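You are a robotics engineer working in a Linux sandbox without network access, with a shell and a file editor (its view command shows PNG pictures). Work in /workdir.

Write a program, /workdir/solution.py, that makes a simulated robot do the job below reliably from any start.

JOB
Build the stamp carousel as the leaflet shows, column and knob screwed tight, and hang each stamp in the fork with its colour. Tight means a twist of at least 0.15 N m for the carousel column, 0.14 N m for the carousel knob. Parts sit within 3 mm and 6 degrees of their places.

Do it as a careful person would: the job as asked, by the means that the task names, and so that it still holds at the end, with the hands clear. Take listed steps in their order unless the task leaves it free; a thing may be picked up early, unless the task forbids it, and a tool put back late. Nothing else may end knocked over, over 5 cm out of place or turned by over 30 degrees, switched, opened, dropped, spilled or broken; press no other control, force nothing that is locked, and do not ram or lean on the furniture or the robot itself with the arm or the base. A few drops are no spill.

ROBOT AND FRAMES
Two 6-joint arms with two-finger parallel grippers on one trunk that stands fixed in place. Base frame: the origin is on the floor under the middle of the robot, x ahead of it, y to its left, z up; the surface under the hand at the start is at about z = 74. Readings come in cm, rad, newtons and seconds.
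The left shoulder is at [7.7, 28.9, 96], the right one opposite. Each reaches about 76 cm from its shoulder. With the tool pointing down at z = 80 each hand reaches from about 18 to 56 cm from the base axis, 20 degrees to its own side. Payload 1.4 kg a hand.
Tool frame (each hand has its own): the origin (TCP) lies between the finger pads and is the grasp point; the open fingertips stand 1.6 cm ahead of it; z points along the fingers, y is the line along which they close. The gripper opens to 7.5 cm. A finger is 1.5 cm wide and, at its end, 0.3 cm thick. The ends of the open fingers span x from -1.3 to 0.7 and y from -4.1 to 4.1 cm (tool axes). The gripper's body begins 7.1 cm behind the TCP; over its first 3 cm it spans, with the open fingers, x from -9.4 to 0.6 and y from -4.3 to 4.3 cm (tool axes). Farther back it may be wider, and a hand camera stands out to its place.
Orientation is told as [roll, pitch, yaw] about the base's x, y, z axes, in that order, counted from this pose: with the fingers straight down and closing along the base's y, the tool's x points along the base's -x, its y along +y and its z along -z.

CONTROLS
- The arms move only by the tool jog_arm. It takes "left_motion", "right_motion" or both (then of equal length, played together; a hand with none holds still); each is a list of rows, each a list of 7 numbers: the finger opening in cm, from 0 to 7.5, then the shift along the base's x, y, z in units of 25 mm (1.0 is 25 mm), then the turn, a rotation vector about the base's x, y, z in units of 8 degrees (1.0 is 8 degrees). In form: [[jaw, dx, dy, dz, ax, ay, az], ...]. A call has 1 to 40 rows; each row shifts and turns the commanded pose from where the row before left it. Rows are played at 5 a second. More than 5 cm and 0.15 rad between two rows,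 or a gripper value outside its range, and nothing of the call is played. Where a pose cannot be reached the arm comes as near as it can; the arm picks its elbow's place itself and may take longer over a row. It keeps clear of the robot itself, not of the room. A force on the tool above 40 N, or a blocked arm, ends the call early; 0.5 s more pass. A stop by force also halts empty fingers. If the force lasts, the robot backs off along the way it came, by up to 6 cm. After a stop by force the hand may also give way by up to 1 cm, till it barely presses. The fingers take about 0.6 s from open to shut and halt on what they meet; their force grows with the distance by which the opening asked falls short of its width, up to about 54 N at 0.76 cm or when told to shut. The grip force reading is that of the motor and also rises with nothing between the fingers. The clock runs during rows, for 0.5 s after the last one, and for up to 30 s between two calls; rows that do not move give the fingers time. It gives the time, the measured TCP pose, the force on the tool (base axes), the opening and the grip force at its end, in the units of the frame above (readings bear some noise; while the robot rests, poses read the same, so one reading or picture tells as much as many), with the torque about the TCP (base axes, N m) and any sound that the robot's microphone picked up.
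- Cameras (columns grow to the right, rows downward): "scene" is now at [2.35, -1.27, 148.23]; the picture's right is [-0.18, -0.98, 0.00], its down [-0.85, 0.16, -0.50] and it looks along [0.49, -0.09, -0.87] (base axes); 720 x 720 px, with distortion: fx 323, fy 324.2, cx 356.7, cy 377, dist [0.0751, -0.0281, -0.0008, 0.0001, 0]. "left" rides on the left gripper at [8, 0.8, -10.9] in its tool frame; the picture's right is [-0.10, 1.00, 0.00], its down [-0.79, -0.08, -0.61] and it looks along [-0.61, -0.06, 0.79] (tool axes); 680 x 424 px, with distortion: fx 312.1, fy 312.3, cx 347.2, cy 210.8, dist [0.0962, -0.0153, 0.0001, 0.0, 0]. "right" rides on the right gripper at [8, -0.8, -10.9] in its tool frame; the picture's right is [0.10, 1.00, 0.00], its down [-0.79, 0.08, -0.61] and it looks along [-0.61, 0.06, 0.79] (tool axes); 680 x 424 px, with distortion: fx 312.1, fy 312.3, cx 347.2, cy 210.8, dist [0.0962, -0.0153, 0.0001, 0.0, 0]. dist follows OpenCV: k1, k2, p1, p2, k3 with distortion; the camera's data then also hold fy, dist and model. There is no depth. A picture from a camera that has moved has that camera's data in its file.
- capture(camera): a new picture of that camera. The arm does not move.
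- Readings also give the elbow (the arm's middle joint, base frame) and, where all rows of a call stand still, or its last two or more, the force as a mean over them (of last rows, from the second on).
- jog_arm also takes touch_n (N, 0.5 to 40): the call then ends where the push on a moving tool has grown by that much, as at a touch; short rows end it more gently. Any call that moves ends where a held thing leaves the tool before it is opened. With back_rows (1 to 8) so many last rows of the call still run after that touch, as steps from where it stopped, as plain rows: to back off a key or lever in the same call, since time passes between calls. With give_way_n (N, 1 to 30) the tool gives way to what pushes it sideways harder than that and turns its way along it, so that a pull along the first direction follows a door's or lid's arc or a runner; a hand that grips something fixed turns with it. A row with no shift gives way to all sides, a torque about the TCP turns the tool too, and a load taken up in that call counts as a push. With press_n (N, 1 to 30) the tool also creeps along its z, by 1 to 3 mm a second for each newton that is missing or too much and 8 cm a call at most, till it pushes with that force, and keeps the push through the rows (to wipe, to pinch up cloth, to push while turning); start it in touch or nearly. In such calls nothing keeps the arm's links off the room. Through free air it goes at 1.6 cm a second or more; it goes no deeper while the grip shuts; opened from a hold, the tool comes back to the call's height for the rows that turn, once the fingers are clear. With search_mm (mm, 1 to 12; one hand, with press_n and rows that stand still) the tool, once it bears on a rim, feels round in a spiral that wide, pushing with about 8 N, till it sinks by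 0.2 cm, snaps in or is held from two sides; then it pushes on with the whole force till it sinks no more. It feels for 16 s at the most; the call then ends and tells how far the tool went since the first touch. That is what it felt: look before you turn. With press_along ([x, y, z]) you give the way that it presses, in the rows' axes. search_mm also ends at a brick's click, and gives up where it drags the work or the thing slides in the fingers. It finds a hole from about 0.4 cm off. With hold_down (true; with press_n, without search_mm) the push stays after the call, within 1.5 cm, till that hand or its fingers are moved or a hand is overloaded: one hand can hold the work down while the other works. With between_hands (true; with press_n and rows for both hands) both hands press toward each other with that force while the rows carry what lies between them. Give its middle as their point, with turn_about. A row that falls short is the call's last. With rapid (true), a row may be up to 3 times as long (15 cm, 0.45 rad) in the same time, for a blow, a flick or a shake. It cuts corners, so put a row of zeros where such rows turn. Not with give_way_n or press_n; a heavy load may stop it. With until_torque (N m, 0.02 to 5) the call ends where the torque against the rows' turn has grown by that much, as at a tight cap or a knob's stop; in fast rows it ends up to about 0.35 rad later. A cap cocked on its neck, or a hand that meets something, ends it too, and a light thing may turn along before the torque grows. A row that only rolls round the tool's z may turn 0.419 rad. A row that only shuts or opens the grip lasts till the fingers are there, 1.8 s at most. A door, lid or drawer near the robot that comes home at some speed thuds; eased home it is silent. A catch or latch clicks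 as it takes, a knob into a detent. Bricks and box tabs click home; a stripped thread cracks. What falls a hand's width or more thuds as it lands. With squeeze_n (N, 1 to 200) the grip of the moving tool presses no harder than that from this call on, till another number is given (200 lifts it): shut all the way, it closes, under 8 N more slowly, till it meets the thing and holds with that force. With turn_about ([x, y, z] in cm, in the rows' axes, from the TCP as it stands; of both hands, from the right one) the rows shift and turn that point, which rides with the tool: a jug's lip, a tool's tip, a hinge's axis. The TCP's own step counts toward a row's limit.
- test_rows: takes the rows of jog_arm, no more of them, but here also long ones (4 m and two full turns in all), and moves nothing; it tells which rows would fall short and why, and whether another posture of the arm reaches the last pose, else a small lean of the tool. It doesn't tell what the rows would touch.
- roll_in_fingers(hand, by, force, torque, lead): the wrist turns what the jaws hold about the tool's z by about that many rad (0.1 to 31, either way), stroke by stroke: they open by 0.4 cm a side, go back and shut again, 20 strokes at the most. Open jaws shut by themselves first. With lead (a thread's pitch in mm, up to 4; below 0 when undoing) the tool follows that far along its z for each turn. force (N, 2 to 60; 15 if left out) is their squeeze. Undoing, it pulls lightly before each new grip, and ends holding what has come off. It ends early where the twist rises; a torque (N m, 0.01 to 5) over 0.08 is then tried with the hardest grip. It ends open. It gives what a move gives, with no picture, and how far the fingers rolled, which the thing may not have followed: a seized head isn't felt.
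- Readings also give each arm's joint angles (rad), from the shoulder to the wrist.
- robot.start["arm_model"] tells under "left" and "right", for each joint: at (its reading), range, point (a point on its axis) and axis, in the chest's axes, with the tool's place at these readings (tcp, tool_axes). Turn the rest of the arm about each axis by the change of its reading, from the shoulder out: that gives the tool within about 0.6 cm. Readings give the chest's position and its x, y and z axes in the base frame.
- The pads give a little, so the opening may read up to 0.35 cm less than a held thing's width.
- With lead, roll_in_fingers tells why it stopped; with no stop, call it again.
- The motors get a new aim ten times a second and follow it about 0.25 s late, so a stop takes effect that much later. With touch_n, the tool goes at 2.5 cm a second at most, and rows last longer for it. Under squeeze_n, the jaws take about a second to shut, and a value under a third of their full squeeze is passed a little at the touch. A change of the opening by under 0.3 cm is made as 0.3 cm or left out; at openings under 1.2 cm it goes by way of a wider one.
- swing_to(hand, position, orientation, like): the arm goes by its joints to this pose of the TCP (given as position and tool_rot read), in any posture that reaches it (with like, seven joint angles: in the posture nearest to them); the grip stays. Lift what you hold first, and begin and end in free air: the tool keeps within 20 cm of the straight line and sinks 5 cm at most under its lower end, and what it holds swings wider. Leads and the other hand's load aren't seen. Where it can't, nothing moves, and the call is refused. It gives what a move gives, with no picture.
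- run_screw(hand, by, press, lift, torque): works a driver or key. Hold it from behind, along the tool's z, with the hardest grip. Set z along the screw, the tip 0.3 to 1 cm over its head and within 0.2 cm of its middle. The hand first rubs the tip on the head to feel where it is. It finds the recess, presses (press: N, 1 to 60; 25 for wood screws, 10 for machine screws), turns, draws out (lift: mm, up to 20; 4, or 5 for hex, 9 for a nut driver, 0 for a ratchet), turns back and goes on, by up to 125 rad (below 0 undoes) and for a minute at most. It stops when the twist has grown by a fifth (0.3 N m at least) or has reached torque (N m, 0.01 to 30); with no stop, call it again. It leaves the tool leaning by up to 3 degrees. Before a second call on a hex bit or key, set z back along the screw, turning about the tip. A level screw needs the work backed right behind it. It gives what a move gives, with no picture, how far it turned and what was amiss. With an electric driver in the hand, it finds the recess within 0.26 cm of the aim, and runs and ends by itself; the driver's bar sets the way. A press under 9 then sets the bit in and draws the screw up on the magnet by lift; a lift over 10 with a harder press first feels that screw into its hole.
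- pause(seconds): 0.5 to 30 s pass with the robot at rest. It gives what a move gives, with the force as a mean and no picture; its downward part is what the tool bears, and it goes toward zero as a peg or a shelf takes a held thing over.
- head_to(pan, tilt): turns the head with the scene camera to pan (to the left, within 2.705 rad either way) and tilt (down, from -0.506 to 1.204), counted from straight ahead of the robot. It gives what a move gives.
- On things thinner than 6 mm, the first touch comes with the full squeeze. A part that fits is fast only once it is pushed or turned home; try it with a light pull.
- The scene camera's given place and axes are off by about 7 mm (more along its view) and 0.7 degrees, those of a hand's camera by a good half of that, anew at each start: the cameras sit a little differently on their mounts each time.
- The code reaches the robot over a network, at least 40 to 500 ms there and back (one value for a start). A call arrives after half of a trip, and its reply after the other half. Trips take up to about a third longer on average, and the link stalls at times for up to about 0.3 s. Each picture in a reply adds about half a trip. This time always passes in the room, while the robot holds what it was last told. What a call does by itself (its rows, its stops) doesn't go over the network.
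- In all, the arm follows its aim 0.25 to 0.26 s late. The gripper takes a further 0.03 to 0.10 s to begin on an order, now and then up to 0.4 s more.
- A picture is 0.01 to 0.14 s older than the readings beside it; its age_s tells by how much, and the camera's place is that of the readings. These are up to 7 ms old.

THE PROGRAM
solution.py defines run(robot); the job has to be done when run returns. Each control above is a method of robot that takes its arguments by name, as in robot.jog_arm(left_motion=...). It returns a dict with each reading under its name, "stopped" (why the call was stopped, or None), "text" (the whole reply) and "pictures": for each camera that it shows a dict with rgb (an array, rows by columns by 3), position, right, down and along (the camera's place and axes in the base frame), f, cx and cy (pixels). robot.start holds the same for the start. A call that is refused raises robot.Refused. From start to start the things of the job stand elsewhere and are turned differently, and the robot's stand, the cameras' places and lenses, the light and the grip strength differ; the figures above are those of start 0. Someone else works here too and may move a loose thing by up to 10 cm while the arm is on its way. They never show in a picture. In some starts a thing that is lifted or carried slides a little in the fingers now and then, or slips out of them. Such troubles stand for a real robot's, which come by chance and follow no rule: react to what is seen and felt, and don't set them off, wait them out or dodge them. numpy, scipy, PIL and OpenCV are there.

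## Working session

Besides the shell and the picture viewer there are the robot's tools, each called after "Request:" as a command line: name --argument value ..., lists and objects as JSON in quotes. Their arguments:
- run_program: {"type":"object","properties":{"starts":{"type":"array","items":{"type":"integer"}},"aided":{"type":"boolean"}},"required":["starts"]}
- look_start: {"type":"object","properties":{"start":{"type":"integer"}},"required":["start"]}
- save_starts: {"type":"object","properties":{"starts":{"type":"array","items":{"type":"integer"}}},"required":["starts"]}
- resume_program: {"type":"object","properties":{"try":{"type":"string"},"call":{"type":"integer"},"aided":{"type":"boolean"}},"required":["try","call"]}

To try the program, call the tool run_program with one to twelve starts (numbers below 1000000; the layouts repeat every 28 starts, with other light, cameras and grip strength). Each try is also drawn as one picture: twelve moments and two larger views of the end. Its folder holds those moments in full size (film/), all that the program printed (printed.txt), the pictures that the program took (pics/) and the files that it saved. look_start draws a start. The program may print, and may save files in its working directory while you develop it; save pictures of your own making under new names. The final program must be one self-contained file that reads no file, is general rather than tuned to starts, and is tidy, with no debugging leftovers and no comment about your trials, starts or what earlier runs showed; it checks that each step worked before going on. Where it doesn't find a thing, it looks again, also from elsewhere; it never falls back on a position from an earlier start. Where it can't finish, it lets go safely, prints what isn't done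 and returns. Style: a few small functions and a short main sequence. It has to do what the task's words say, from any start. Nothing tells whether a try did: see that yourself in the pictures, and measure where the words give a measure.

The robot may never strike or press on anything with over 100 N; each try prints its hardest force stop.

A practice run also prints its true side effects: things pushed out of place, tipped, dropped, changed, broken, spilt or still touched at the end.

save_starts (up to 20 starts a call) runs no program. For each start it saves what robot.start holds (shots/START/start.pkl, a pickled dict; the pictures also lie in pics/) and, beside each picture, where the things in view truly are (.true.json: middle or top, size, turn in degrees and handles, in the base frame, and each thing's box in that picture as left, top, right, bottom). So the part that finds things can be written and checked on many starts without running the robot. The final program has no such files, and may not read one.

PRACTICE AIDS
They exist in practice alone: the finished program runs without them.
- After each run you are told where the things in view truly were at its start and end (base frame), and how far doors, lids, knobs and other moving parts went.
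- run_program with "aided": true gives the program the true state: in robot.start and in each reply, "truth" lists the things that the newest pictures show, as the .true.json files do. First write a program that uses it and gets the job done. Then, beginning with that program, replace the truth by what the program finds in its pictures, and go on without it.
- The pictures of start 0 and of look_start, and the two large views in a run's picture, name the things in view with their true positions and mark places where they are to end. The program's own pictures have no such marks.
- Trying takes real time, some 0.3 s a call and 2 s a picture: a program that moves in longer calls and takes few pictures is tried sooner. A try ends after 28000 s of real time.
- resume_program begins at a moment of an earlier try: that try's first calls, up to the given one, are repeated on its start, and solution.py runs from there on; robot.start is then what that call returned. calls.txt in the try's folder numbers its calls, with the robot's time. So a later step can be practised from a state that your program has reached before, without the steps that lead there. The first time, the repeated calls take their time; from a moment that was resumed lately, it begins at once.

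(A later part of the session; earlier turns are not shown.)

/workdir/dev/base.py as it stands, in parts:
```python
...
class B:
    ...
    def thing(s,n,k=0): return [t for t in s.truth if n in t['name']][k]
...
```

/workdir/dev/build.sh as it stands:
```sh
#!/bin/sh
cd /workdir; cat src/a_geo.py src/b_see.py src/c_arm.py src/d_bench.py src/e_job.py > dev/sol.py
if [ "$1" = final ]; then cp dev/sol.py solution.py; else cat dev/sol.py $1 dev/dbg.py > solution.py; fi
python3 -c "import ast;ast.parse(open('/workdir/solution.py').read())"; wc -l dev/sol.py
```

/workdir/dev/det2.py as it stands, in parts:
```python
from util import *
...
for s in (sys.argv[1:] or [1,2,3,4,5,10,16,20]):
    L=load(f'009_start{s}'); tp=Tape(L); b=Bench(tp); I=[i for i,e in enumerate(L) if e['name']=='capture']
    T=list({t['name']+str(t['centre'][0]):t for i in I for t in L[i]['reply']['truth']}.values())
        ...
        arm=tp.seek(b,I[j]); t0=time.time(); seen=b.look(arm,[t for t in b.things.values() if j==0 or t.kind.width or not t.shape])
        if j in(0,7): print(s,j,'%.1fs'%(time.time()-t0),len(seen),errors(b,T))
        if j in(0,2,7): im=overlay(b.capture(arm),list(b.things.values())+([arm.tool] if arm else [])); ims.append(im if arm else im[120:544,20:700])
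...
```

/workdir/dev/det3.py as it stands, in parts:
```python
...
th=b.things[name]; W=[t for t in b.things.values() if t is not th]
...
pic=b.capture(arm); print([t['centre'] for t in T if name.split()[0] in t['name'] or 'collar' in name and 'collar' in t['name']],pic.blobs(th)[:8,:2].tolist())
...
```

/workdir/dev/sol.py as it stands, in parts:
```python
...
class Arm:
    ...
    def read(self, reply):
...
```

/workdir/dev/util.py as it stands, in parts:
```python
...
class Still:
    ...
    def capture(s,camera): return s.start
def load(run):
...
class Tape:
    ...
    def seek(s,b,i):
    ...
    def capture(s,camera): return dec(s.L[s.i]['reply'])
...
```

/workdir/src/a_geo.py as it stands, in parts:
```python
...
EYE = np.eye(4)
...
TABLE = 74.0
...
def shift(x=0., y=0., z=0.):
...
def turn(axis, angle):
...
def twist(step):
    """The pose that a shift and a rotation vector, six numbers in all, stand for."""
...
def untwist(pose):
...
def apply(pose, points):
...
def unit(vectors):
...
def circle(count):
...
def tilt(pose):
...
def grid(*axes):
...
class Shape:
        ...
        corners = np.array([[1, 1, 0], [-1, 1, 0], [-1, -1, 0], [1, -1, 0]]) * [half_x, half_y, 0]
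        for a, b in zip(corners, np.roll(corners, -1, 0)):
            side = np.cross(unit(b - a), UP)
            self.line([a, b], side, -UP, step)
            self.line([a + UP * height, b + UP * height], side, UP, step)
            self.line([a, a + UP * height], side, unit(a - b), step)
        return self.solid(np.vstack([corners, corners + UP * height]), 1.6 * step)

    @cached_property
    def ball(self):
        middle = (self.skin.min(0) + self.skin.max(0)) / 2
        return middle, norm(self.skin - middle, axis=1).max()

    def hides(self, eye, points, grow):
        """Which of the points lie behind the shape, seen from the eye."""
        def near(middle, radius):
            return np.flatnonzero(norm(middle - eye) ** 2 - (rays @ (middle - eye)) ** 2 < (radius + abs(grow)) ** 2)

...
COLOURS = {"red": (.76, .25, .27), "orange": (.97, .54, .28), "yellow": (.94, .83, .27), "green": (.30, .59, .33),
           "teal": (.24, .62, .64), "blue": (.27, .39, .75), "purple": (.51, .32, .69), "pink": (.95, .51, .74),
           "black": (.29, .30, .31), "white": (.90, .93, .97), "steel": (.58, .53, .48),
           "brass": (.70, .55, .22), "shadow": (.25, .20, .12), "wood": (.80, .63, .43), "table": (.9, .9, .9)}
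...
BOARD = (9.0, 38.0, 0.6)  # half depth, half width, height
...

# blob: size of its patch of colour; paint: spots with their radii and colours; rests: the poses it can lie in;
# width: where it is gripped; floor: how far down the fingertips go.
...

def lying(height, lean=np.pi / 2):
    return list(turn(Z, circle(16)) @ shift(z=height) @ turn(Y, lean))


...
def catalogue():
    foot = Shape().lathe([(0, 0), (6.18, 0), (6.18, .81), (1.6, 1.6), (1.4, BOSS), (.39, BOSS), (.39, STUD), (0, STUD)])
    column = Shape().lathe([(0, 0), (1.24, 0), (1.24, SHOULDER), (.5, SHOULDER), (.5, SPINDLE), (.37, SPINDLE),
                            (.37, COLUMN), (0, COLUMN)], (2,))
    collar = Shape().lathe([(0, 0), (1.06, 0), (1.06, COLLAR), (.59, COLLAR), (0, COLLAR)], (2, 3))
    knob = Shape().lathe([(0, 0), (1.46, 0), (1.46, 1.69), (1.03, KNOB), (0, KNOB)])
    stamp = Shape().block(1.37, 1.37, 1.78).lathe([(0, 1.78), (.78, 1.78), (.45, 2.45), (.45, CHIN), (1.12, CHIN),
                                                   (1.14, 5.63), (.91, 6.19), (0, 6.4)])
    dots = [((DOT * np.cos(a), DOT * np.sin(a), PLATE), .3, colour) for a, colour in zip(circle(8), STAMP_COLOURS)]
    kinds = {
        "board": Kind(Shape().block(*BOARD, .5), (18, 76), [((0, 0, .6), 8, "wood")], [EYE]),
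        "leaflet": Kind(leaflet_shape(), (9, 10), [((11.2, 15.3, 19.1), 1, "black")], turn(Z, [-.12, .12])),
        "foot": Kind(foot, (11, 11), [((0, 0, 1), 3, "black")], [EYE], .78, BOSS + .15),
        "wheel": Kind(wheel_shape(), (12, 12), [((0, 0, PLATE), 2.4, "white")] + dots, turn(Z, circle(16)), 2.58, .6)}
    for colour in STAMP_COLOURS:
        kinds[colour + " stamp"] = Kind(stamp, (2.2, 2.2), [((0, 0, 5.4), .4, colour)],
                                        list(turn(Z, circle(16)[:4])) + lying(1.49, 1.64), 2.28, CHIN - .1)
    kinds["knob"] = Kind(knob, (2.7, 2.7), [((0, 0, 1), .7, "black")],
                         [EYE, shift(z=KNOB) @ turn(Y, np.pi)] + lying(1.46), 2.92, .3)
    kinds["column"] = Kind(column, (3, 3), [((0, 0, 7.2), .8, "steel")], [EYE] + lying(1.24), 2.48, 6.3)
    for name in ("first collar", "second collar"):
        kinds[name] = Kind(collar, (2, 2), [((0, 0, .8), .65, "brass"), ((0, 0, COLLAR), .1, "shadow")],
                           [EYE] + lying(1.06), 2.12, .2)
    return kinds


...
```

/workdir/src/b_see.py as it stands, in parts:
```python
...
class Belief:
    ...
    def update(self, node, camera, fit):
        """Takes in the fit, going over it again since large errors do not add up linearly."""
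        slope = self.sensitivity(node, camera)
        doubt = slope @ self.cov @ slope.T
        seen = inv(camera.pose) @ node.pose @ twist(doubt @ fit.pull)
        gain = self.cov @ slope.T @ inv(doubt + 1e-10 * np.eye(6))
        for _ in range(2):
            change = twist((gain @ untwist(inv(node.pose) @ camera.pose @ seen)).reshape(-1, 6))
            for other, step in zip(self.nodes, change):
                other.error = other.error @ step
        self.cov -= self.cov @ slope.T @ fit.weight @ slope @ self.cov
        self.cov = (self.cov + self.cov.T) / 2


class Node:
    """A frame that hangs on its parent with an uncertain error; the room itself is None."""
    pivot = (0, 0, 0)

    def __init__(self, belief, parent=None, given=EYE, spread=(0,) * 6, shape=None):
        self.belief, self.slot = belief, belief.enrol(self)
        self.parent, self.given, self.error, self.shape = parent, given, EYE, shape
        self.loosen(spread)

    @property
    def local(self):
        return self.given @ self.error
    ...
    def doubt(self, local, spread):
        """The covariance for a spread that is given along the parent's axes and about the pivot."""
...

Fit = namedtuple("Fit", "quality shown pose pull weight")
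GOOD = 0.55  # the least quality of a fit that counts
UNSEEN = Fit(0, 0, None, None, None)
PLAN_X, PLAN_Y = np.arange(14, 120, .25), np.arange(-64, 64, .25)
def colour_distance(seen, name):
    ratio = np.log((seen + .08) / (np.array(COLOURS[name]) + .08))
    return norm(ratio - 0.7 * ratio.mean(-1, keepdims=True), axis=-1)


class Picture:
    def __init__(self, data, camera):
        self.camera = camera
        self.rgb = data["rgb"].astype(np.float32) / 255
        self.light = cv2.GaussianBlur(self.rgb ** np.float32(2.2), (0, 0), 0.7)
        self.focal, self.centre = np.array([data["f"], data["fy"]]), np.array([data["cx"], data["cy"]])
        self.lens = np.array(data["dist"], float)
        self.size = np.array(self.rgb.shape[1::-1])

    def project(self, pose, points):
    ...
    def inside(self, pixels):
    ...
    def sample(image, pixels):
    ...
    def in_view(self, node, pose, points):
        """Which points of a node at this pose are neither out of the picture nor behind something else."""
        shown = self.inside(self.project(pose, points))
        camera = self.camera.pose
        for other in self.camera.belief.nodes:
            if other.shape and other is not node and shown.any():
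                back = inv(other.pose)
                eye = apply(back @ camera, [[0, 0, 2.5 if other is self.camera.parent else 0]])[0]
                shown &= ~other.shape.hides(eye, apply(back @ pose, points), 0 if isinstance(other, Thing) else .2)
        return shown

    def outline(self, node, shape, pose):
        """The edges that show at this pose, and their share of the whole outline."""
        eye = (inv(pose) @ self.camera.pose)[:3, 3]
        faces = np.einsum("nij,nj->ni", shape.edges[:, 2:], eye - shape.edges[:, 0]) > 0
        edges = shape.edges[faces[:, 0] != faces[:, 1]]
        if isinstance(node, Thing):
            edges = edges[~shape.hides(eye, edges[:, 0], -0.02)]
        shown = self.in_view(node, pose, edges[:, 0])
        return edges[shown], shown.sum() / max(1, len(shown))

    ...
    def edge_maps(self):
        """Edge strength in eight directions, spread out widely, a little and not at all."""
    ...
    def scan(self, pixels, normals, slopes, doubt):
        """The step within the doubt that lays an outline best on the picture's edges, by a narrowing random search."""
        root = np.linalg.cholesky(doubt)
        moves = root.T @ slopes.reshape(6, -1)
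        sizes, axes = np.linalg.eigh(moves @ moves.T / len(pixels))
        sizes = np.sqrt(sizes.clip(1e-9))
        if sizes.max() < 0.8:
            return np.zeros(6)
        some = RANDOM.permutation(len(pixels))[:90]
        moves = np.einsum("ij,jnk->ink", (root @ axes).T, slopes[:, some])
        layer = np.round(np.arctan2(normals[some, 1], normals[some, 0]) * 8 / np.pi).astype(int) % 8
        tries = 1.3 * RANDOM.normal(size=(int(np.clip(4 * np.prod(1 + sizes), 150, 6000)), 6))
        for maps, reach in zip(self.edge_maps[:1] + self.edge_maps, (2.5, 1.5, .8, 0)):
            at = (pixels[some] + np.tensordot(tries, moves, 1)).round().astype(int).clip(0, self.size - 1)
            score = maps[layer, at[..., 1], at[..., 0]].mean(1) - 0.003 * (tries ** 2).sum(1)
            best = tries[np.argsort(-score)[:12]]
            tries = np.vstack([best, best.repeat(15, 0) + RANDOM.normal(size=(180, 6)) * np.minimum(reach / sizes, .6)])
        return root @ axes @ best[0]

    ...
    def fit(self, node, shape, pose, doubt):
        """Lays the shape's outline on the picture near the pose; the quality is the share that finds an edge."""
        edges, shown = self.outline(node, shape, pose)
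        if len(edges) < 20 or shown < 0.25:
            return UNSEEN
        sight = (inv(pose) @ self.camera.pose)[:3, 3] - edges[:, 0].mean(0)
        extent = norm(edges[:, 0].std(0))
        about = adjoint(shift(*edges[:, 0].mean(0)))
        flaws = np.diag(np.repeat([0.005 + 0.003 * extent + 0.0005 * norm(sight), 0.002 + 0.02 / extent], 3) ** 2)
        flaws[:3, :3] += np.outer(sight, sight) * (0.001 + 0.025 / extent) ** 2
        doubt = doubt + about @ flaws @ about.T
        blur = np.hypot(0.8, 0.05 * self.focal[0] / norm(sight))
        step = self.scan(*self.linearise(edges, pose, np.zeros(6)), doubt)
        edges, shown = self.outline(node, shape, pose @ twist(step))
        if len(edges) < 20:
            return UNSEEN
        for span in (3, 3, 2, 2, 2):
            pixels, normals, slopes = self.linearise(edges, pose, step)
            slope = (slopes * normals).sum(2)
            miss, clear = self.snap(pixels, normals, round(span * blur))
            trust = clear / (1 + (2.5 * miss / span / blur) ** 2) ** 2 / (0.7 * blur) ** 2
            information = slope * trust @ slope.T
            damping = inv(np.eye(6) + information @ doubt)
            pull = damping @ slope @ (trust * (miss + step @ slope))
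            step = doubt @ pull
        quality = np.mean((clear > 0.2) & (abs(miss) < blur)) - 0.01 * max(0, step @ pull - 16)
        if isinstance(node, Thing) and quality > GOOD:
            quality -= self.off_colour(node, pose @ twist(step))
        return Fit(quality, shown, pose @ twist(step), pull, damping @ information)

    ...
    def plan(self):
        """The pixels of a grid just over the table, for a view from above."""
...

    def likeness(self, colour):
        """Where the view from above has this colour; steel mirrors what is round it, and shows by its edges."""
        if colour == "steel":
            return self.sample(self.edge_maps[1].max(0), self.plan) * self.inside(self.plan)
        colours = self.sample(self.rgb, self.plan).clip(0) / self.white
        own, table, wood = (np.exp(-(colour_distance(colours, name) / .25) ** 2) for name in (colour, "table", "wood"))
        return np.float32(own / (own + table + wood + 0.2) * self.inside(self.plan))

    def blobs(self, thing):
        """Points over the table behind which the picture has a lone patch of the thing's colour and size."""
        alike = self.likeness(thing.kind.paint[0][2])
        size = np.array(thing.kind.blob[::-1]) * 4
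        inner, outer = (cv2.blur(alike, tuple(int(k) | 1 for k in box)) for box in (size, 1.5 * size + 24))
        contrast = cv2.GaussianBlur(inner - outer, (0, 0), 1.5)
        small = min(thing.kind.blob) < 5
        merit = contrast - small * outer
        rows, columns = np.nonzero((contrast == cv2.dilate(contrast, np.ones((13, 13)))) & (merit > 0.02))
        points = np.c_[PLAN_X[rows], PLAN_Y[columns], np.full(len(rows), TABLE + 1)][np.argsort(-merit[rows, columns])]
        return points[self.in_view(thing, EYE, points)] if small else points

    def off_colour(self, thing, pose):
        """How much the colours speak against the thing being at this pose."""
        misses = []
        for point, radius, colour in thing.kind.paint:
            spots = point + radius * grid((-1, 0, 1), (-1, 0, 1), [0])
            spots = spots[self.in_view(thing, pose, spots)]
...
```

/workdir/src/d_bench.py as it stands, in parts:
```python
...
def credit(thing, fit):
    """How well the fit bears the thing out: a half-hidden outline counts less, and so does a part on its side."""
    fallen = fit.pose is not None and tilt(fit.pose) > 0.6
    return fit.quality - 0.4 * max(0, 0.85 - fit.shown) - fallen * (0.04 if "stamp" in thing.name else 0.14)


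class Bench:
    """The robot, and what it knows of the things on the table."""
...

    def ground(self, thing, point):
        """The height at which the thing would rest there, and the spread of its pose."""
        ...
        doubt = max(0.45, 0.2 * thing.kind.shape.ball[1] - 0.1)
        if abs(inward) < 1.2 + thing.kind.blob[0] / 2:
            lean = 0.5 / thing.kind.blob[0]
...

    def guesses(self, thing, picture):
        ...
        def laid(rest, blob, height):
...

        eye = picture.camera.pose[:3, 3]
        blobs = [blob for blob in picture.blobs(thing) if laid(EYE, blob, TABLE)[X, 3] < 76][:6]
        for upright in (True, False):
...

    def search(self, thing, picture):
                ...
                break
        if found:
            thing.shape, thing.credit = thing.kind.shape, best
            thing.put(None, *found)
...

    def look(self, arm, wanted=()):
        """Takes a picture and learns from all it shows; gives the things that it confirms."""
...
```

```bash
cd /workdir/src && python3 - <<'E'
s=open('b_see.py').read()
s=s.replace('''has this colour; steel mirrors what is round it, and shows by its edges."""
        if colour == "steel":
            return self.sample(self.edge_maps[1].max(0), self.plan) * self.inside(self.plan)''','''has this colour; steel and white look like the table and show by their edges."""
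        if colour in ("steel", "white"):
            return self.sample(self.edge_maps[1].max(0), self.plan).clip(.2, .45) * 4 - .8''')
s=s.replace(' + 0.2) * self.inside(self.plan))',' + 0.2))')
s=s.replace('''        alike = self.likeness(thing.kind.paint[0][2])
''','''        free = self.in_view(thing, EYE, grid(PLAN_X[1::4], PLAN_Y[1::4], [TABLE + .7])).reshape(len(PLAN_X) // 4, -1)
        alike = self.likeness(thing.kind.paint[0][2]) * cv2.erode(np.kron(free, np.ones((4, 4))), np.ones((5, 5)))
''')
s=s.replace('''        small = min(thing.kind.blob) < 5
        merit = contrast - small * outer
''','''        merit = contrast - outer * (min(thing.kind.blob) < 5)
''')
s=s.replace('''        points = np.c_[PLAN_X[rows], PLAN_Y[columns], np.full(len(rows), TABLE + 1)][np.argsort(-merit[rows, columns])]
        return points[self.in_view(thing, EYE, points)] if small else points
''','''        return np.c_[PLAN_X[rows], PLAN_Y[columns], np.full(len(rows), TABLE + 1)][np.argsort(-merit[rows, columns])]
''')
open('b_see.py','w').write(s)
s=open('d_bench.py').read()
s=s.replace('if laid(EYE, blob, TABLE)[X, 3] < 76','if 18 < laid(EYE, blob, TABLE)[X, 3] < 76')
open('d_bench.py','w').write(s)
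E
cd ..; dev/build.sh; python3 dev/det2.py 2 5 20 1 3 4 10 16
```

```text
891 dev/sol.py
2 0 4.7s 14 wheel:MISS column:MISS first:0.4/73/0
2 7 7.0s 10 column:MISS purple:0.5/0/27 first:1.1/59/0
5 0 4.8s 15 wheel:MISS orange:0.3/4/-11 column:56.9/0/0 first:0.6/89/0 second:0.6/89/0
5 7 3.0s 8 column:56.9/0/0 second:0.5/89/0
20 0 5.6s 13 wheel:MISS blue:MISS column:MISS first:43.7/15/0 second:1.2/87/0
20 7 2.5s 10 second:1.0/114/0
1 0 5.5s 13 wheel:MISS teal:MISS column:MISS orange:0.3/1/16 purple:18.8/93/-27
1 7 0.6s 9 purple:19.1/93/-4
3 0 4.7s 14 column:MISS first:MISS second:0.5/90/0
3 7 4.2s 7 column:MISS first:MISS
4 0 3.4s 15 wheel:MISS teal:1.0/0/-5 knob:0.2/-15/0 column:48.5/90/0
4 7 2.5s 8 
10 0 5.2s 14 wheel:MISS column:MISS
10 7 2.2s 10 column:MISS
16 0 4.7s 14 wheel:MISS column:MISS first:1.4/90/0 second:1.2/94/0
16 7 7.0s 10 column:MISS
```

View /workdir/view/a.png

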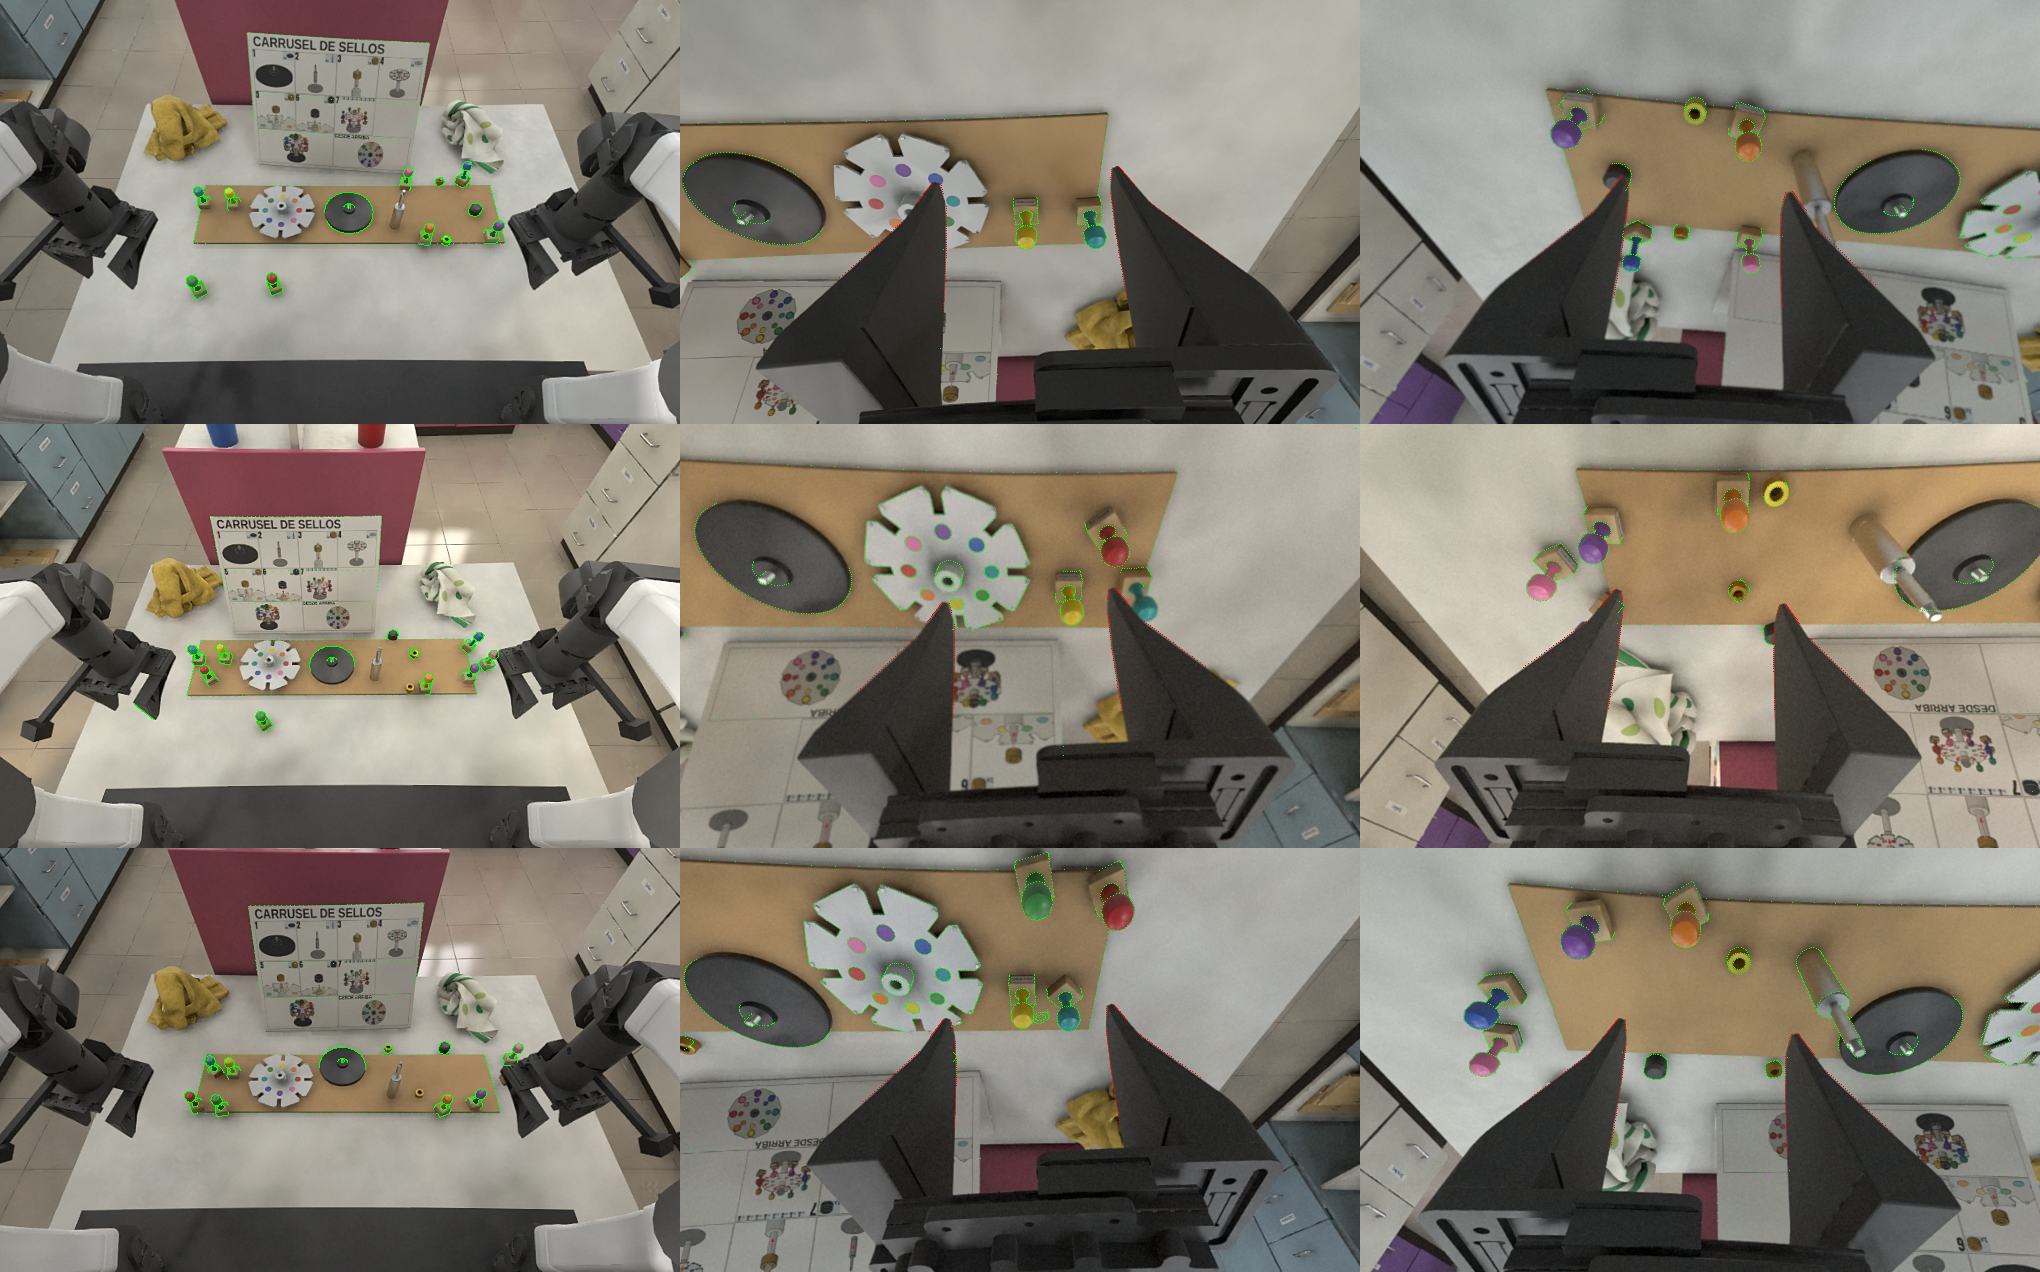

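```bash
cd /workdir; cat >> dev/det3.py <<'E'
free = pic.in_view(th, EYE, grid(PLAN_X[1::4], PLAN_Y[1::4], [TABLE + .7])).reshape(len(PLAN_X) // 4, -1)
a=pic.likeness(th.kind.paint[0][2]); m=cv2.erode(np.kron(free, np.ones((4, 4))), np.ones((5, 5)))
cv2.imwrite('/workdir/view/a.png',(np.hstack([a,a*m])[:300].clip(0,1)*255).astype(np.uint8))
E
python3 dev/det3.py 10 0 wheel | head -7; python3 dev/det3.py 10 0 column | head -7
```

```text
[[56.0, 13.0, 76.5]] [[90.75, 36.5], [49.75, 10.0], [77.25, 36.5], [104.25, -44.5], [94.0, 50.5], [75.5, 42.75], [68.0, -39.75], [103.5, -36.5]]
16 [49.55  9.96 75.  ] [51.26  9.61 75.  ] 0.32 1.00 0.32
16 [ 67.72 -39.58  75.  ] [ 70.6  -38.74  75.72] 0.21 0.99 0.21
16 [ 48.31 -15.43  75.  ] [ 48.56 -17.32  75.73] 0.22 0.93 0.22
16 [ 48.06 -18.67  75.  ] [ 49.99 -19.97  74.49] 0.21 0.94 0.21
16 [ 48.31 -12.94  75.  ] [ 49.02 -15.03  75.43] 0.20 0.96 0.20
16 [ 72.45 -41.57  75.  ] [ 74.76 -40.24  75.98] 0.25 1.00 0.25
[[52.0, -15.5, 81.4]] [[119.75, 61.5], [64.0, 31.0], [102.25, 60.25], [28.0, -64.0], [37.0, 22.25], [119.75, -59.25], [65.25, 56.0], [38.75, -64.0]]
1 [58.28 28.09 74.6 ] [52.7  28.04 74.66] 0.25 0.85 0.25
1 [ 25.85 -58.57  74.  ] [ 26.49 -59.21  74.02] 0.07 0.43 -0.10
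1 [34.09 20.34 74.  ] [38.29 23.59 74.06] 0.29 1.00 0.29
1 [59.93 51.21 74.  ] False 0.00 0.00 -0.34
1 [ 35.69 -58.57  74.  ] [ 37.33 -57.14  74.  ] 0.41 0.38 0.22
1 [65.5  19.53 74.4 ] [74.22 17.44 74.6 ] 0.18 0.98 0.18
```

View /workdir/view/a.png

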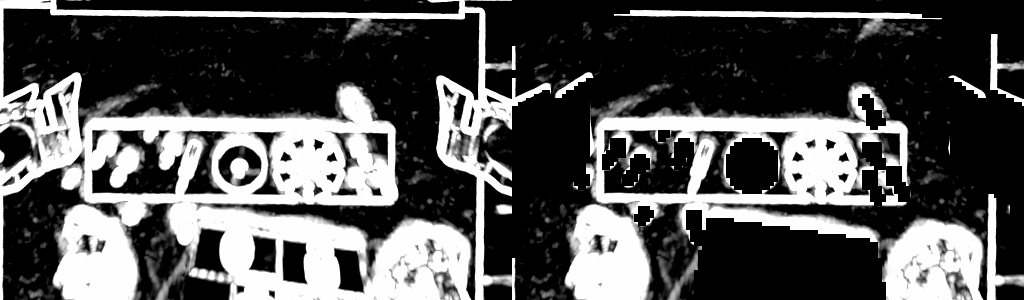

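```bash
cd /workdir/src && python3 - <<'E'
import re
s=open('a_geo.py').read()
for x in ['(18, 76), ','(9, 10), ','(11, 11), ','(12, 12), ','(2.2, 2.2), ','(2.7, 2.7), ','(3, 3), ','(2, 2), ']: s=s.replace(', '+x+'[((',', [((')
a=s.index('# blob: size'); b=s.index('def lying')
s=s[:a]+'''# paint: spots with their radii and colours; rests: the poses in which it can lie;
# width: its width where it is gripped; floor: how far down on it the fingertips go.
Kind = namedtuple("Kind", "shape paint rests width floor", defaults=(None, None))


'''+s[b:]
s=s.replace('turn(Z, [-.12, .12])','turn(Z, np.arange(-.24, .25, .06))').replace('dots, turn(Z, circle(16))','dots, turn(Z, circle(40))').replace('circle(16)[:4]','circle(24)[:6]').replace('turn(Z, circle(16)) @ shift(z=height)','turn(Z, circle(24)) @ shift(z=height)')
open('a_geo.py','w').write(s)
s=open('b_see.py').read()
a=s.index('    @cached_property\n    def plan('); b=s.index('    @cached_property\n    def white')
s=s[:a]+s[b:]
s=re.sub('PLAN_X, PLAN_Y = .*\n','',s)
a=s.index('    def likeness'); b=s.index('    def off_colour')
s=s[:a]+'''    def likeness(self, colour):
        """Where the picture has this colour; steel and white look like the table, and show by their edges."""
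        if colour in ("steel", "white"):
            return self.edge_maps[1].max(0).clip(.2, .6) - .2
        own, table, wood = (np.exp(-(colour_distance(self.rgb / self.white, name) / .25) ** 2)
                            for name in (colour, "table", "wood"))
        return own / (own + table + wood + 0.2)

    def lookup(self, maps, layers, pixels):
        at = pixels.round().astype(int).clip(0, self.size - 1)
        return maps[layers, at[..., 1], at[..., 0]].mean(-1)

    def promise(self, thing, pose, moves, alike):
        """How much speaks for the thing at the pose, moved in the picture by each of the moves."""
        edges = self.silhouette(thing.kind.shape, pose)
        pixels, normals = self.pixels(edges[::1 + len(edges) // 60], pose)
        point, radius, _ = thing.kind.paint[0]
        within = self.project(pose, point + radius * SPOTS)
        beyond = np.vstack([pixels + 4 * unit(pixels - pixels.mean(0)), 1.9 * pixels - 0.9 * pixels.mean(0)])[::3]
        return (self.lookup(self.edge_maps[0], direction(normals), pixels + moves[:, None])
                + 0.7 * self.lookup(alike[None], 0, within + moves[:, None])
                - self.lookup(alike[None], 0, beyond + moves[:, None]))

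'''+s[b:]
s=s.replace('point + radius * grid((-1, 0, 1), (-1, 0, 1), [0])','point + radius * SPOTS').replace('GOOD = 0.55','SPOTS = grid((-1, 0, 1), (-1, 0, 1), [0])\nGOOD = 0.55')
a=s.index('    def outline'); b=s.index('    @cached_property\n    def edge_maps')
s=s[:a]+'''    def silhouette(self, shape, pose):
        eye = (inv(pose) @ self.camera.pose)[:3, 3]
        faces = np.einsum("nij,nj->ni", shape.edges[:, 2:], eye - shape.edges[:, 0]) > 0
        edges = shape.edges[faces[:, 0] != faces[:, 1]]
        own_hand = self.camera.parent and shape is self.camera.parent.shape
        return edges if own_hand else edges[~shape.hides(eye, edges[:, 0], -0.02)]

    def outline(self, node, shape, pose):
        """The edges that show at this pose, and their share of the whole silhouette."""
        edges = self.silhouette(shape, pose)
        shown = self.in_view(node, pose, edges[:, 0])
        return edges[shown], shown.sum() / max(1, len(shown))

    def pixels(self, edges, pose):
        """Where the edges lie in the picture, and their normals there."""
        pixels = self.project(pose, edges[:, 0])
        return pixels, unit(self.project(pose, edges[:, 0] + 0.01 * edges[:, 1]) - pixels)[:, ::-1] * [1, -1]

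    def linearise(self, edges, pose, step):
        """Pixels and normals of the edges, and how the pixels move with the step."""
        pixels, normals = self.pixels(edges, pose @ twist(step))
        return pixels, normals, (self.project(pose @ twist(step + 1e-4 * np.eye(6)), edges[:, 0]) - pixels) / 1e-4

'''+s[b:]
s=s.replace('''        layer = np.round(np.arctan2(normals[some, 1], normals[some, 0]) * 8 / np.pi).astype(int) % 8
''','')
s=s.replace('''            at = (pixels[some] + np.tensordot(tries, moves, 1)).round().astype(int).clip(0, self.size - 1)
            score = maps[layer, at[..., 1], at[..., 0]].mean(1) - 0.003 * (tries ** 2).sum(1)
            best = tries[np.argsort(-score)[:12]]''','''            score = self.lookup(maps, direction(normals[some]), pixels[some] + np.tensordot(tries, moves, 1))
            best = tries[np.argsort(0.003 * (tries ** 2).sum(1) - score)[:12]]''')
s=s.replace('''class Picture:''','''def direction(normals):
    return np.round(np.arctan2(normals[:, 1], normals[:, 0]) * 8 / np.pi).astype(int) % 8


class Picture:''').replace('np.array(COLOURS[name])','np.float32(COLOURS[name])')
open('b_see.py','w').write(s)
s=open('d_bench.py').read()
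a=s.index('    def ground'); b=s.index('        if found:\n')
s=s[:a]+'''    def ground(self, thing, pose):
        """The height at which the thing would rest there, and the spread of its pose."""
        if not thing.kind.width:
            return TABLE, [1.5, 2, .02, .002, .001, .05]
        if thing.name == "wheel":  # it may sit on its peg
            return TABLE + 1, [.6, .6, .5, .04, .04, .08]
        board = self.things["board"]
        inward = (BOARD[:2] - abs((inv(board.pose) @ pose)[:2, 3])).min() if board.shape else -np.inf
        reach = norm(apply(pose, thing.kind.shape.skin)[:, :2] - pose[:2, 3], axis=1).max()
        if abs(inward) < reach + 0.7:
            return TABLE + .4, [.5, .5, .25, .35 / reach, .35 / reach, .13]
        return TABLE + BOARD[Z] * (inward > 0), [.4, .4, *([.02, .003, .003] if tilt(pose) < 1 else [.08, .04, .04]), .13]

    def guesses(self, thing, picture, rests):
        """The most promising poses for the thing, with their spreads, from all over the table."""
        def laid(rest, point, height):
            pivot = apply(rest, [thing.pivot])[0]
            return shift(*(eye + (point - eye) * (height + pivot[Z] - eye[Z]) / (point[Z] - eye[Z]) - pivot)) @ rest

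        eye = picture.camera.pose[:3, 3]
        alike = picture.likeness(thing.kind.paint[0][2])
        step = 0.25 if thing.kind.shape.ball[1] < 8 else 0.5
        points = grid(np.arange(19, 76 if thing.kind.width else 90, step), np.arange(-57, 57, step),
                      [TABLE + .3 + apply(rests[0], [thing.pivot])[0, Z]])
        pixels = picture.project(EYE, points)
        points = points[(picture.lookup(cv2.dilate(alike, np.ones((15, 15)))[None], 0, pixels[:, None]) > 0.25)
                        & picture.inside(pixels) | (thing.name == "board")]
        points = points[picture.in_view(thing, EYE, points)]
        tiles = points[:, :2] // 7 @ [100, 1]
        ranked = []
        for tile in (points[tiles == number] for number in np.unique(tiles)):
            moves = picture.project(EYE, tile) - picture.project(EYE, [tile.mean(0)])
            scores = np.array([picture.promise(thing, laid(rest, tile.mean(0), TABLE + .3), moves, alike) for rest in rests])
            ranked.append((scores.max(), [(rests[i], tile[scores[i].argmax()]) for i in np.argsort(-scores.max(1))]))
        for score, choices in sorted(ranked, key=lambda entry: -entry[0])[:5]:
            for rest, point in choices[:16 if thing.name == "wheel" else 3] if score > 0.2 else ():
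                height, spread = self.ground(thing, laid(rest, point, TABLE + .3))
                yield laid(rest, point, height), spread

    def search(self, thing, picture):
        """Looks for the thing all over the picture; tells whether it fits somewhere better than where it was."""
        best, found = max(thing.credit + 0.04, GOOD), None
        for upright in (True, False):
            rests = [rest for rest in thing.kind.rests if (tilt(rest) < 1) == upright]
            for pose, spread in self.guesses(thing, picture, rests) if rests and best < 0.76 else ():
                fit = picture.fit(thing, thing.kind.shape, pose, thing.doubt(pose, spread))
                if credit(thing, fit) > best:
                    best, found = credit(thing, fit), (fit.pose, spread)
'''+s[b:]
s=s.replace('thing.kind.blob[0]','thing.kind.paint[0][1]').replace('else 0.14)','else 0.22)')
open('d_bench.py','w').write(s)
E
cd ..; dev/build.sh; python3 dev/det2.py 2 5 20 1 3 4 10 16
```

```text
907 dev/sol.py
2 0 15.0s 16 orange:1.0/1/-7 yellow:49.2/3/-14 second:54.2/93/0
2 7 2.6s 10 orange:1.1/1/-7 yellow:49.0/1/-9 purple:18.9/14/-44 second:54.2/93/0
5 0 15.4s 16 orange:1.0/11/43 yellow:54.8/4/-10 pink:7.9/0/-25 knob:1.7/1/0 second:1.0/0/0
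5 7 2.3s 7 orange:1.0/11/43 yellow:54.8/4/-10
20 0 14.8s 12 foot:MISS wheel:MISS first:MISS second:MISS board:1.1/0/0 blue:76.1/0/33
20 7 7.5s 8 foot:MISS wheel:MISS board:1.1/0/0 blue:76.3/0/33 first:1.4/116/0 second:0.9/89/0
1 0 13.2s 15 wheel:MISS orange:50.4/0/-2 teal:2.3/78/3 purple:0.8/0/-36 pink:0.3/1/-10
1 7 4.6s 7 wheel:MISS orange:50.4/0/-2
3 0 16.7s 14 first:MISS second:MISS orange:1.0/3/-2 blue:68.7/-86/0
3 7 1.1s 9 blue:68.7/-87/0
4 0 11.7s 16 teal:1.4/1/-3 knob:0.6/-15/0 first:1.9/7/0
4 7 2.4s 8 teal:1.4/1/-3 first:1.9/7/0
10 0 12.1s 14 wheel:MISS yellow:MISS teal:1.3/0/-1 pink:0.4/0/-14
10 7 3.1s 11 wheel:MISS red:58.6/-94/0 yellow:46.6/0/3 teal:1.1/0/-0 pink:0.3/0/-10
16 0 13.2s 16 orange:44.2/0/7 blue:50.9/0/-15
16 7 0.9s 9 orange:44.2/0/7 blue:50.8/0/-17
```

```bash
cd /workdir; cat > dev/det3.py <<'E'
from util import *
s,j,name=sys.argv[1],int(sys.argv[2]),sys.argv[3]
L=load(f'009_start{s}'); tp=Tape(L); b=Bench(tp); I=[i for i,e in enumerate(L) if e['name']=='capture']
T=list({t['name']+str(t['centre'][0]):t for i in I for t in L[i]['reply']['truth']}.values())
th=b.things[name]; W=list(b.things.values()); W=W[:W.index(th)] if j==0 else [t for t in W if t is not th]
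for k in sorted({0,j}): arm=tp.seek(b,I[k]); b.look(arm,W if k==0 else [])
pic=b.capture(arm); print(name,[t['centre'] for t in T if name.split()[0] in t['name'] or 'collar' in name and 'collar' in t['name']])
for p,sp in list(b.guesses(th,pic,[r for r in th.kind.rests if tilt(r)<1]))[:16:1 if len(th.kind.rests)!=30 else 3]:
    f=pic.fit(th,th.kind.shape,p,th.doubt(p,sp))
    if f.pose is not None: print(p[:2,3],f.pose[:3,3],'q%.2f s%.2f c%.2f o%.2f'%(f.quality,f.shown,credit(th,f),pic.off_colour(th,f.pose)),'%.0f'%np.degrees(untwist(f.pose)[5]),pic.promise(th,p,np.zeros((1,2)),pic.likeness(th.kind.paint[0][2])))
E
python3 dev/det3.py 2 0 'yellow stamp'; python3 dev/det3.py 16 0 'blue stamp'; python3 dev/det3.py 20 0 foot; python3 dev/det3.py 1 0 wheel
```

```text
yellow stamp [[58.0, 25.5, 77.8]]
[59.75 26.38] [59.73 26.43 73.97] q0.56 s1.00 c0.56 o0.00 21 [1.06]
[58.01 12.94] [57.6  12.76 74.39] q0.43 s0.61 c0.33 o0.38 44 [0.93]
[ 48.68 -21.22] [ 49.31 -21.87  74.47] q0.49 s0.37 c0.29 o0.47 76 [0.72]
[ 49.18 -20.97] [ 49.51 -21.85  73.96] q0.69 s0.87 c0.69 o0.00 28 [0.67]
[74.56 48.96] [74.81 48.53 74.14] q0.41 s1.00 c0.41 o0.00 3 [0.67]
blue stamp [[57.7, -18.9, 77.8]]
[ 58.75 -18.42] [ 58.8  -18.5   74.39] q0.71 s0.83 c0.70 o0.00 16 [1.25]
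[50.79 15.18] [51.57 15.73 74.68] q0.31 s0.82 c0.30 o0.51 60 [1.05]
[53.68 31.95] [54.59 31.89 74.26] q0.71 s0.99 c0.71 o0.00 15 [0.75]
[ 55.52 -17.17] [ 56.05 -16.67  74.48] q0.50 s1.00 c0.50 o1.16 32 [0.65]
foot [[55.7, -3.0, 76.3]]
[ 75.55 -37.65] [ 76.51 -38.13  73.78] q0.22 s1.00 c0.22 o0.20 -1 [0.64]
[ 75.3  -34.89] [ 74.7  -35.54  74.02] q0.26 s1.00 c0.26 o0.15 0 [0.57]
[ 75.55 -42.42] [ 74.92 -42.28  74.25] q0.34 s1.00 c0.34 o0.19 2 [0.54]
[60.17 -3.25] [57.28 -1.75 73.79] q0.59 s0.32 c0.38 o0.00 0 [0.5]
[ 69.52 -40.42] [ 70.02 -40.39  73.76] q0.16 s1.00 c0.16 o0.19 2 [0.5]
wheel [[51.0, 23.0, 76.5]]
[ 74.8  -28.72] [ 74.08 -28.65  75.25] q0.23 s0.96 c0.23 o0.94 -45 [0.51]
[ 74.8  -29.22] [ 75.64 -29.01  74.81] q0.24 s0.96 c0.24 o0.95 -179 [0.51]
[ 74.8  -33.18] [ 74.64 -32.66  74.66] q0.19 s1.00 c0.19 o0.92 158 [0.51]
[ 74.8  -32.69] [ 74.81 -33.09  74.68] q0.22 s1.00 c0.22 o0.86 -94 [0.5]
[ 74.8  -28.72] [ 75.62 -28.3   75.42] q0.28 s0.95 c0.28 o0.84 -172 [0.5]
[ 74.31 -28.72] [ 73.99 -28.26  74.79] q0.23 s0.96 c0.23 o0.79 53 [0.49]
[ 74.8  -32.69] [ 74.5  -31.99  74.57] q0.24 s1.00 c0.24 o0.82 170 [0.5]
[ 74.8  -28.72] [ 74.27 -29.02  74.89] q0.28 s0.98 c0.28 o0.90 4 [0.49]
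[ 74.31 -28.23] [ 75.06 -28.81  74.95] q0.21 s0.96 c0.21 o0.97 -40 [0.5]
[ 74.8  -32.69] [ 74.56 -32.43  74.81] q0.22 s1.00 c0.22 o0.82 -145 [0.49]
[ 74.8  -29.71] [ 74.32 -28.84  75.2 ] q0.30 s0.97 c0.30 o0.90 -178 [0.49]
[ 74.8  -32.19] [ 74.94 -32.19  74.72] q0.26 s1.00 c0.26 o0.85 123 [0.48]
[ 74.8  -28.23] [ 74.36 -27.86  74.38] q0.29 s0.93 c0.29 o0.74 -54 [0.49]
[ 74.8  -29.22] [ 75.54 -29.43  74.17] q0.27 s1.00 c0.27 o0.96 -28 [0.48]
[ 74.8  -28.72] [ 76.   -28.1   75.78] q0.28 s0.93 c0.28 o0.85 -15 [0.49]
[ 74.31 -29.71] [ 74.27 -28.83  75.26] q0.30 s0.97 c0.30 o0.93 -133 [0.5]
```

```bash
cd /workdir/src && python3 - <<'E'
s=open('b_see.py').read()
s=s.replace('''        doubt = doubt + about @ flaws @ about.T
''','''        true_doubt, doubt = doubt, doubt + about @ flaws @ about.T
''').replace('return Fit(quality, shown, pose @ twist(step),','return Fit(quality, shown, pose @ twist(true_doubt @ pull),')
s=s.replace('node.pose @ twist(doubt @ fit.pull)','fit.pose').replace('"quality shown pose pull weight"','"quality shown pose weight"').replace('Fit(0, 0, None, None, None)','Fit(0, 0, None, None)').replace('@ pull), pull, damping','@ pull), damping')
s=s.replace('if other.shape and other is not node and shown.any():','if other.shape and other is not node and other.name != "board" and shown.any():').replace('    pivot = (0, 0, 0)\n','    name, pivot = None, (0, 0, 0)\n')
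open('b_see.py','w').write(s)
s=open('d_bench.py').read()
s=s.replace('''        for score, choices in sorted(ranked, key=lambda entry: -entry[0])[:5]:
            for rest, point in choices[:16 if thing.name == "wheel" else 3] if score > 0.2 else ():''','''        ranked.sort(key=lambda entry: -entry[0])
        for score, choices in ranked[:5]:
            for rest, point in choices[:16 if thing.name == "wheel" else 3] if score > 0.8 * ranked[0][0] else ():''')
s=s.replace('yield laid(rest, point, height), spread','yield laid(rest, point, height), spread, score')
s=s.replace('for pose, spread in self.guesses','for pose, spread, score in self.guesses').replace('''(fit.pose, spread)
''','''(fit.pose, spread); thing.dbg=(score,best)
''')
open('d_bench.py','w').write(s)
E
cd ..; dev/build.sh; sed -i "s/len(seen),errors(b,T))/len(seen),errors(b,T),'\\\\n   ',' '.join('%s %.2f\/%.2f'%(t.name[:3],*t.__dict__.pop('dbg')) for t in b.things.values() if hasattr(t,'dbg')))/" dev/det2.py; (python3 dev/det2.py 2 5 20 1 > /tmp/o1 & python3 dev/det2.py 3 4 10 16; wait; cat /tmp/o1)
```

```text
908 dev/sol.py
3 0 15.1s 15 first:MISS second:6.3/54/0 
    boa 0.91/0.94 lea 0.93/0.72 foo 1.10/0.87 whe 0.74/0.95 red 1.18/0.92 ora 1.10/0.82 yel 1.08/0.86 gre 1.27/0.95 tea 1.20/0.80 blu 1.03/0.72 pur 1.23/0.95 pin 1.06/0.78 kno 1.22/0.93 col 0.64/0.94 sec 0.85/0.57
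3 7 4.8s 9  
    ora 0.96/0.65 fir 0.93/0.89 sec 1.02/0.76
4 0 13.9s 16  
    boa 0.93/0.82 lea 1.10/0.71 foo 1.11/0.90 whe 0.75/0.97 red 1.24/0.87 ora 0.95/0.77 yel 1.12/0.87 gre 1.18/0.90 tea 1.22/0.91 blu 1.20/0.92 pur 1.19/0.89 pin 1.11/0.87 kno 1.23/1.00 col 0.72/0.94 fir 0.86/0.74 sec 0.83/0.72
4 7 3.1s 11 red:73.4/1/-34 
    foo 0.70/0.70 red 0.52/0.76
10 0 16.6s 16 teal:1.0/0/1 
    boa 0.94/0.96 lea 1.04/0.72 foo 0.98/0.91 whe 0.73/0.94 red 1.14/0.79 ora 0.98/0.87 yel 1.02/0.66 gre 1.16/0.90 tea 1.13/0.87 blu 1.10/0.75 pur 0.95/0.88 pin 1.07/0.92 kno 1.34/1.00 col 0.73/0.94 fir 0.93/0.66 sec 0.93/0.70
10 7 2.3s 12 red:58.6/-94/0 first:0.6/24/0 
    red 0.57/0.82 fir 0.91/0.84
16 0 14.2s 16  
    boa 0.92/0.92 lea 1.08/0.71 foo 1.15/0.93 whe 0.74/0.95 red 1.22/0.91 ora 1.01/0.91 yel 1.07/0.66 gre 1.23/0.81 tea 1.22/0.84 blu 1.25/0.78 pur 1.24/0.91 pin 1.12/0.95 kno 1.27/0.96 col 0.70/0.87 fir 0.89/0.60 sec 0.78/0.59
16 7 1.9s 11  
    
2 0 14.5s 16 first:0.7/85/0 second:0.9/40/0 
    boa 0.94/0.88 lea 1.17/0.74 foo 1.08/0.88 whe 0.75/0.97 red 1.24/0.88 ora 1.01/0.80 yel 1.08/0.72 gre 1.28/0.93 tea 1.20/0.85 blu 1.24/0.94 pur 1.07/0.90 pin 1.10/0.90 kno 1.27/1.00 col 0.74/0.91 fir 0.92/0.67 sec 0.90/0.59
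2 7 3.6s 10 first:0.7/85/0 
    pur 1.15/0.74 sec 0.92/0.79
5 0 12.6s 16 board:20.1/0/0 orange:0.3/5/-13 blue:2.9/66/18 first:0.6/31/0 second:0.5/25/0 
    boa 0.79/0.65 lea 1.18/0.70 foo 1.08/0.89 whe 0.76/0.95 red 1.18/0.89 ora 1.04/0.74 yel 1.12/0.74 gre 1.26/0.91 tea 1.28/0.88 blu 1.22/0.85 pur 1.18/0.92 pin 1.05/0.85 kno 1.30/1.00 col 0.70/0.95 fir 0.91/0.77 sec 0.83/0.96
5 7 1.1s 7 board:20.1/0/0 blue:2.9/65/17 first:0.6/31/0 second:0.3/25/0 
    ora 0.98/0.79 yel 0.99/0.67
20 0 14.4s 16 blue:77.0/98/-27 knob:0.6/10/0 second:1.4/76/0 
    boa 0.86/0.80 lea 1.07/0.73 foo 1.06/0.91 whe 0.64/0.95 red 1.18/0.87 ora 0.85/0.79 yel 1.12/0.79 gre 1.12/0.85 tea 1.18/0.88 blu 0.58/0.65 pur 1.23/0.85 pin 1.16/0.93 kno 1.31/1.00 col 0.72/0.90 fir 0.87/0.65 sec 1.01/0.60
20 7 2.5s 10  
    ora 0.88/0.68 yel 1.03/0.69 blu 1.21/0.94 sec 1.03/0.73
1 0 13.9s 15 teal:MISS 
    boa 0.93/0.97 lea 1.09/0.71 foo 1.10/0.90 whe 0.77/0.95 red 1.26/0.94 ora 1.03/0.71 yel 1.20/0.92 gre 1.28/0.96 blu 1.21/0.79 pur 1.18/0.76 pin 1.10/0.82 kno 1.28/1.00 col 0.71/0.83 fir 0.88/0.80 sec 1.06/0.62
1 7 0.4s 9  
    tea 0.97/0.93
```

```bash
cd /workdir/src && python3 - <<'E'
s=open('a_geo.py').read()
s=s.replace('[((0, 0, .6), 8, "wood")]','[((0, 0, .6), (6, 35, 0), "wood")]')
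open('a_geo.py','w').write(s)
s=open('d_bench.py').read()
s=s.replace('if abs(inward) < reach + 0.7:','if -reach - 0.5 < inward < 0.6:')
s=s.replace('''        for score, choices in ranked[:5]:''','''        least = 0.45 if thing.kind.paint[0][2] in PLAIN else 0.72
        for score, choices in ranked[:5]:''').replace('score > 0.8 * ranked[0][0]','score > max(least, 0.8 * ranked[0][0])')
s=s.replace('norm(thing.pose[:3, 3] - eye) / thing.kind.paint[0][1])','norm(thing.pose[:3, 3] - eye) / thing.shape.skin[:, X].max())')
open('d_bench.py','w').write(s)
s=open('b_see.py').read()
s=s.replace('''Where the picture has this colour; steel and white look like the table, and show by their edges."""
        if colour in ("steel", "white"):''','''Where the picture has this colour."""
        if colour in PLAIN:''').replace('SPOTS = grid','PLAIN = ("steel", "white")  # these look like the table, and show by their edges\nSPOTS = grid')
open('b_see.py','w').write(s)
E
cd ..; dev/build.sh; cat > dev/det5.py <<'E'
from util import *
ims=[]
for s in (3,10,16,1):
    L=load(f'009_start{s}'); tp=Tape(L); b=Bench(tp); I=[i for i,e in enumerate(L) if e['name']=='capture']
    for j in (0,7,10):
        arm=tp.seek(b,I[j]); seen=b.look(arm,[t for t in b.things.values() if j==0 or 'collar' in t.name]); pic=b.capture(arm)
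        for n in ('first collar','second collar'):
            t=b.things[n]
            if not t.shape: ims.append(np.zeros((200,200,3),np.uint8)); continue
            u=pic.project(t.pose,[[0,0,.6]])[0]; k=200/(4.5*pic.focal[0]/norm((t.pose-pic.camera.pose)[:3,3])); M=np.array([[k,0,100-u[0]*k],[0,k,100-u[1]*k]])
            im=(cv2.warpAffine(pic.rgb/pic.white*.8,M,(200,200),flags=cv2.INTER_CUBIC)[:,:,::-1].clip(0,1)*255).astype(np.uint8).copy()
            for v in pic.project(t.pose,pic.outline(t,t.shape,t.pose)[0][:,0]): cv2.circle(im,tuple((M@[*v,1]).round().astype(int).tolist()),1,(255,0,0),-1)
            c=pic.sample(pic.rgb,pic.project(t.pose,[[0,0,1.2]])[None])[0,0]/pic.white
            cv2.putText(im,'%.2f %.2f %s'%(t.credit,pic.off_colour(t,t.pose),c),(2,12),0,.4,(0,0,255)); ims.append(im)
cv2.imwrite('/workdir/view/a.png',np.vstack([np.hstack(ims[i:i+6]) for i in range(0,len(ims),6)]))
E
python3 dev/det5.py
```

```text
910 dev/sol.py
```

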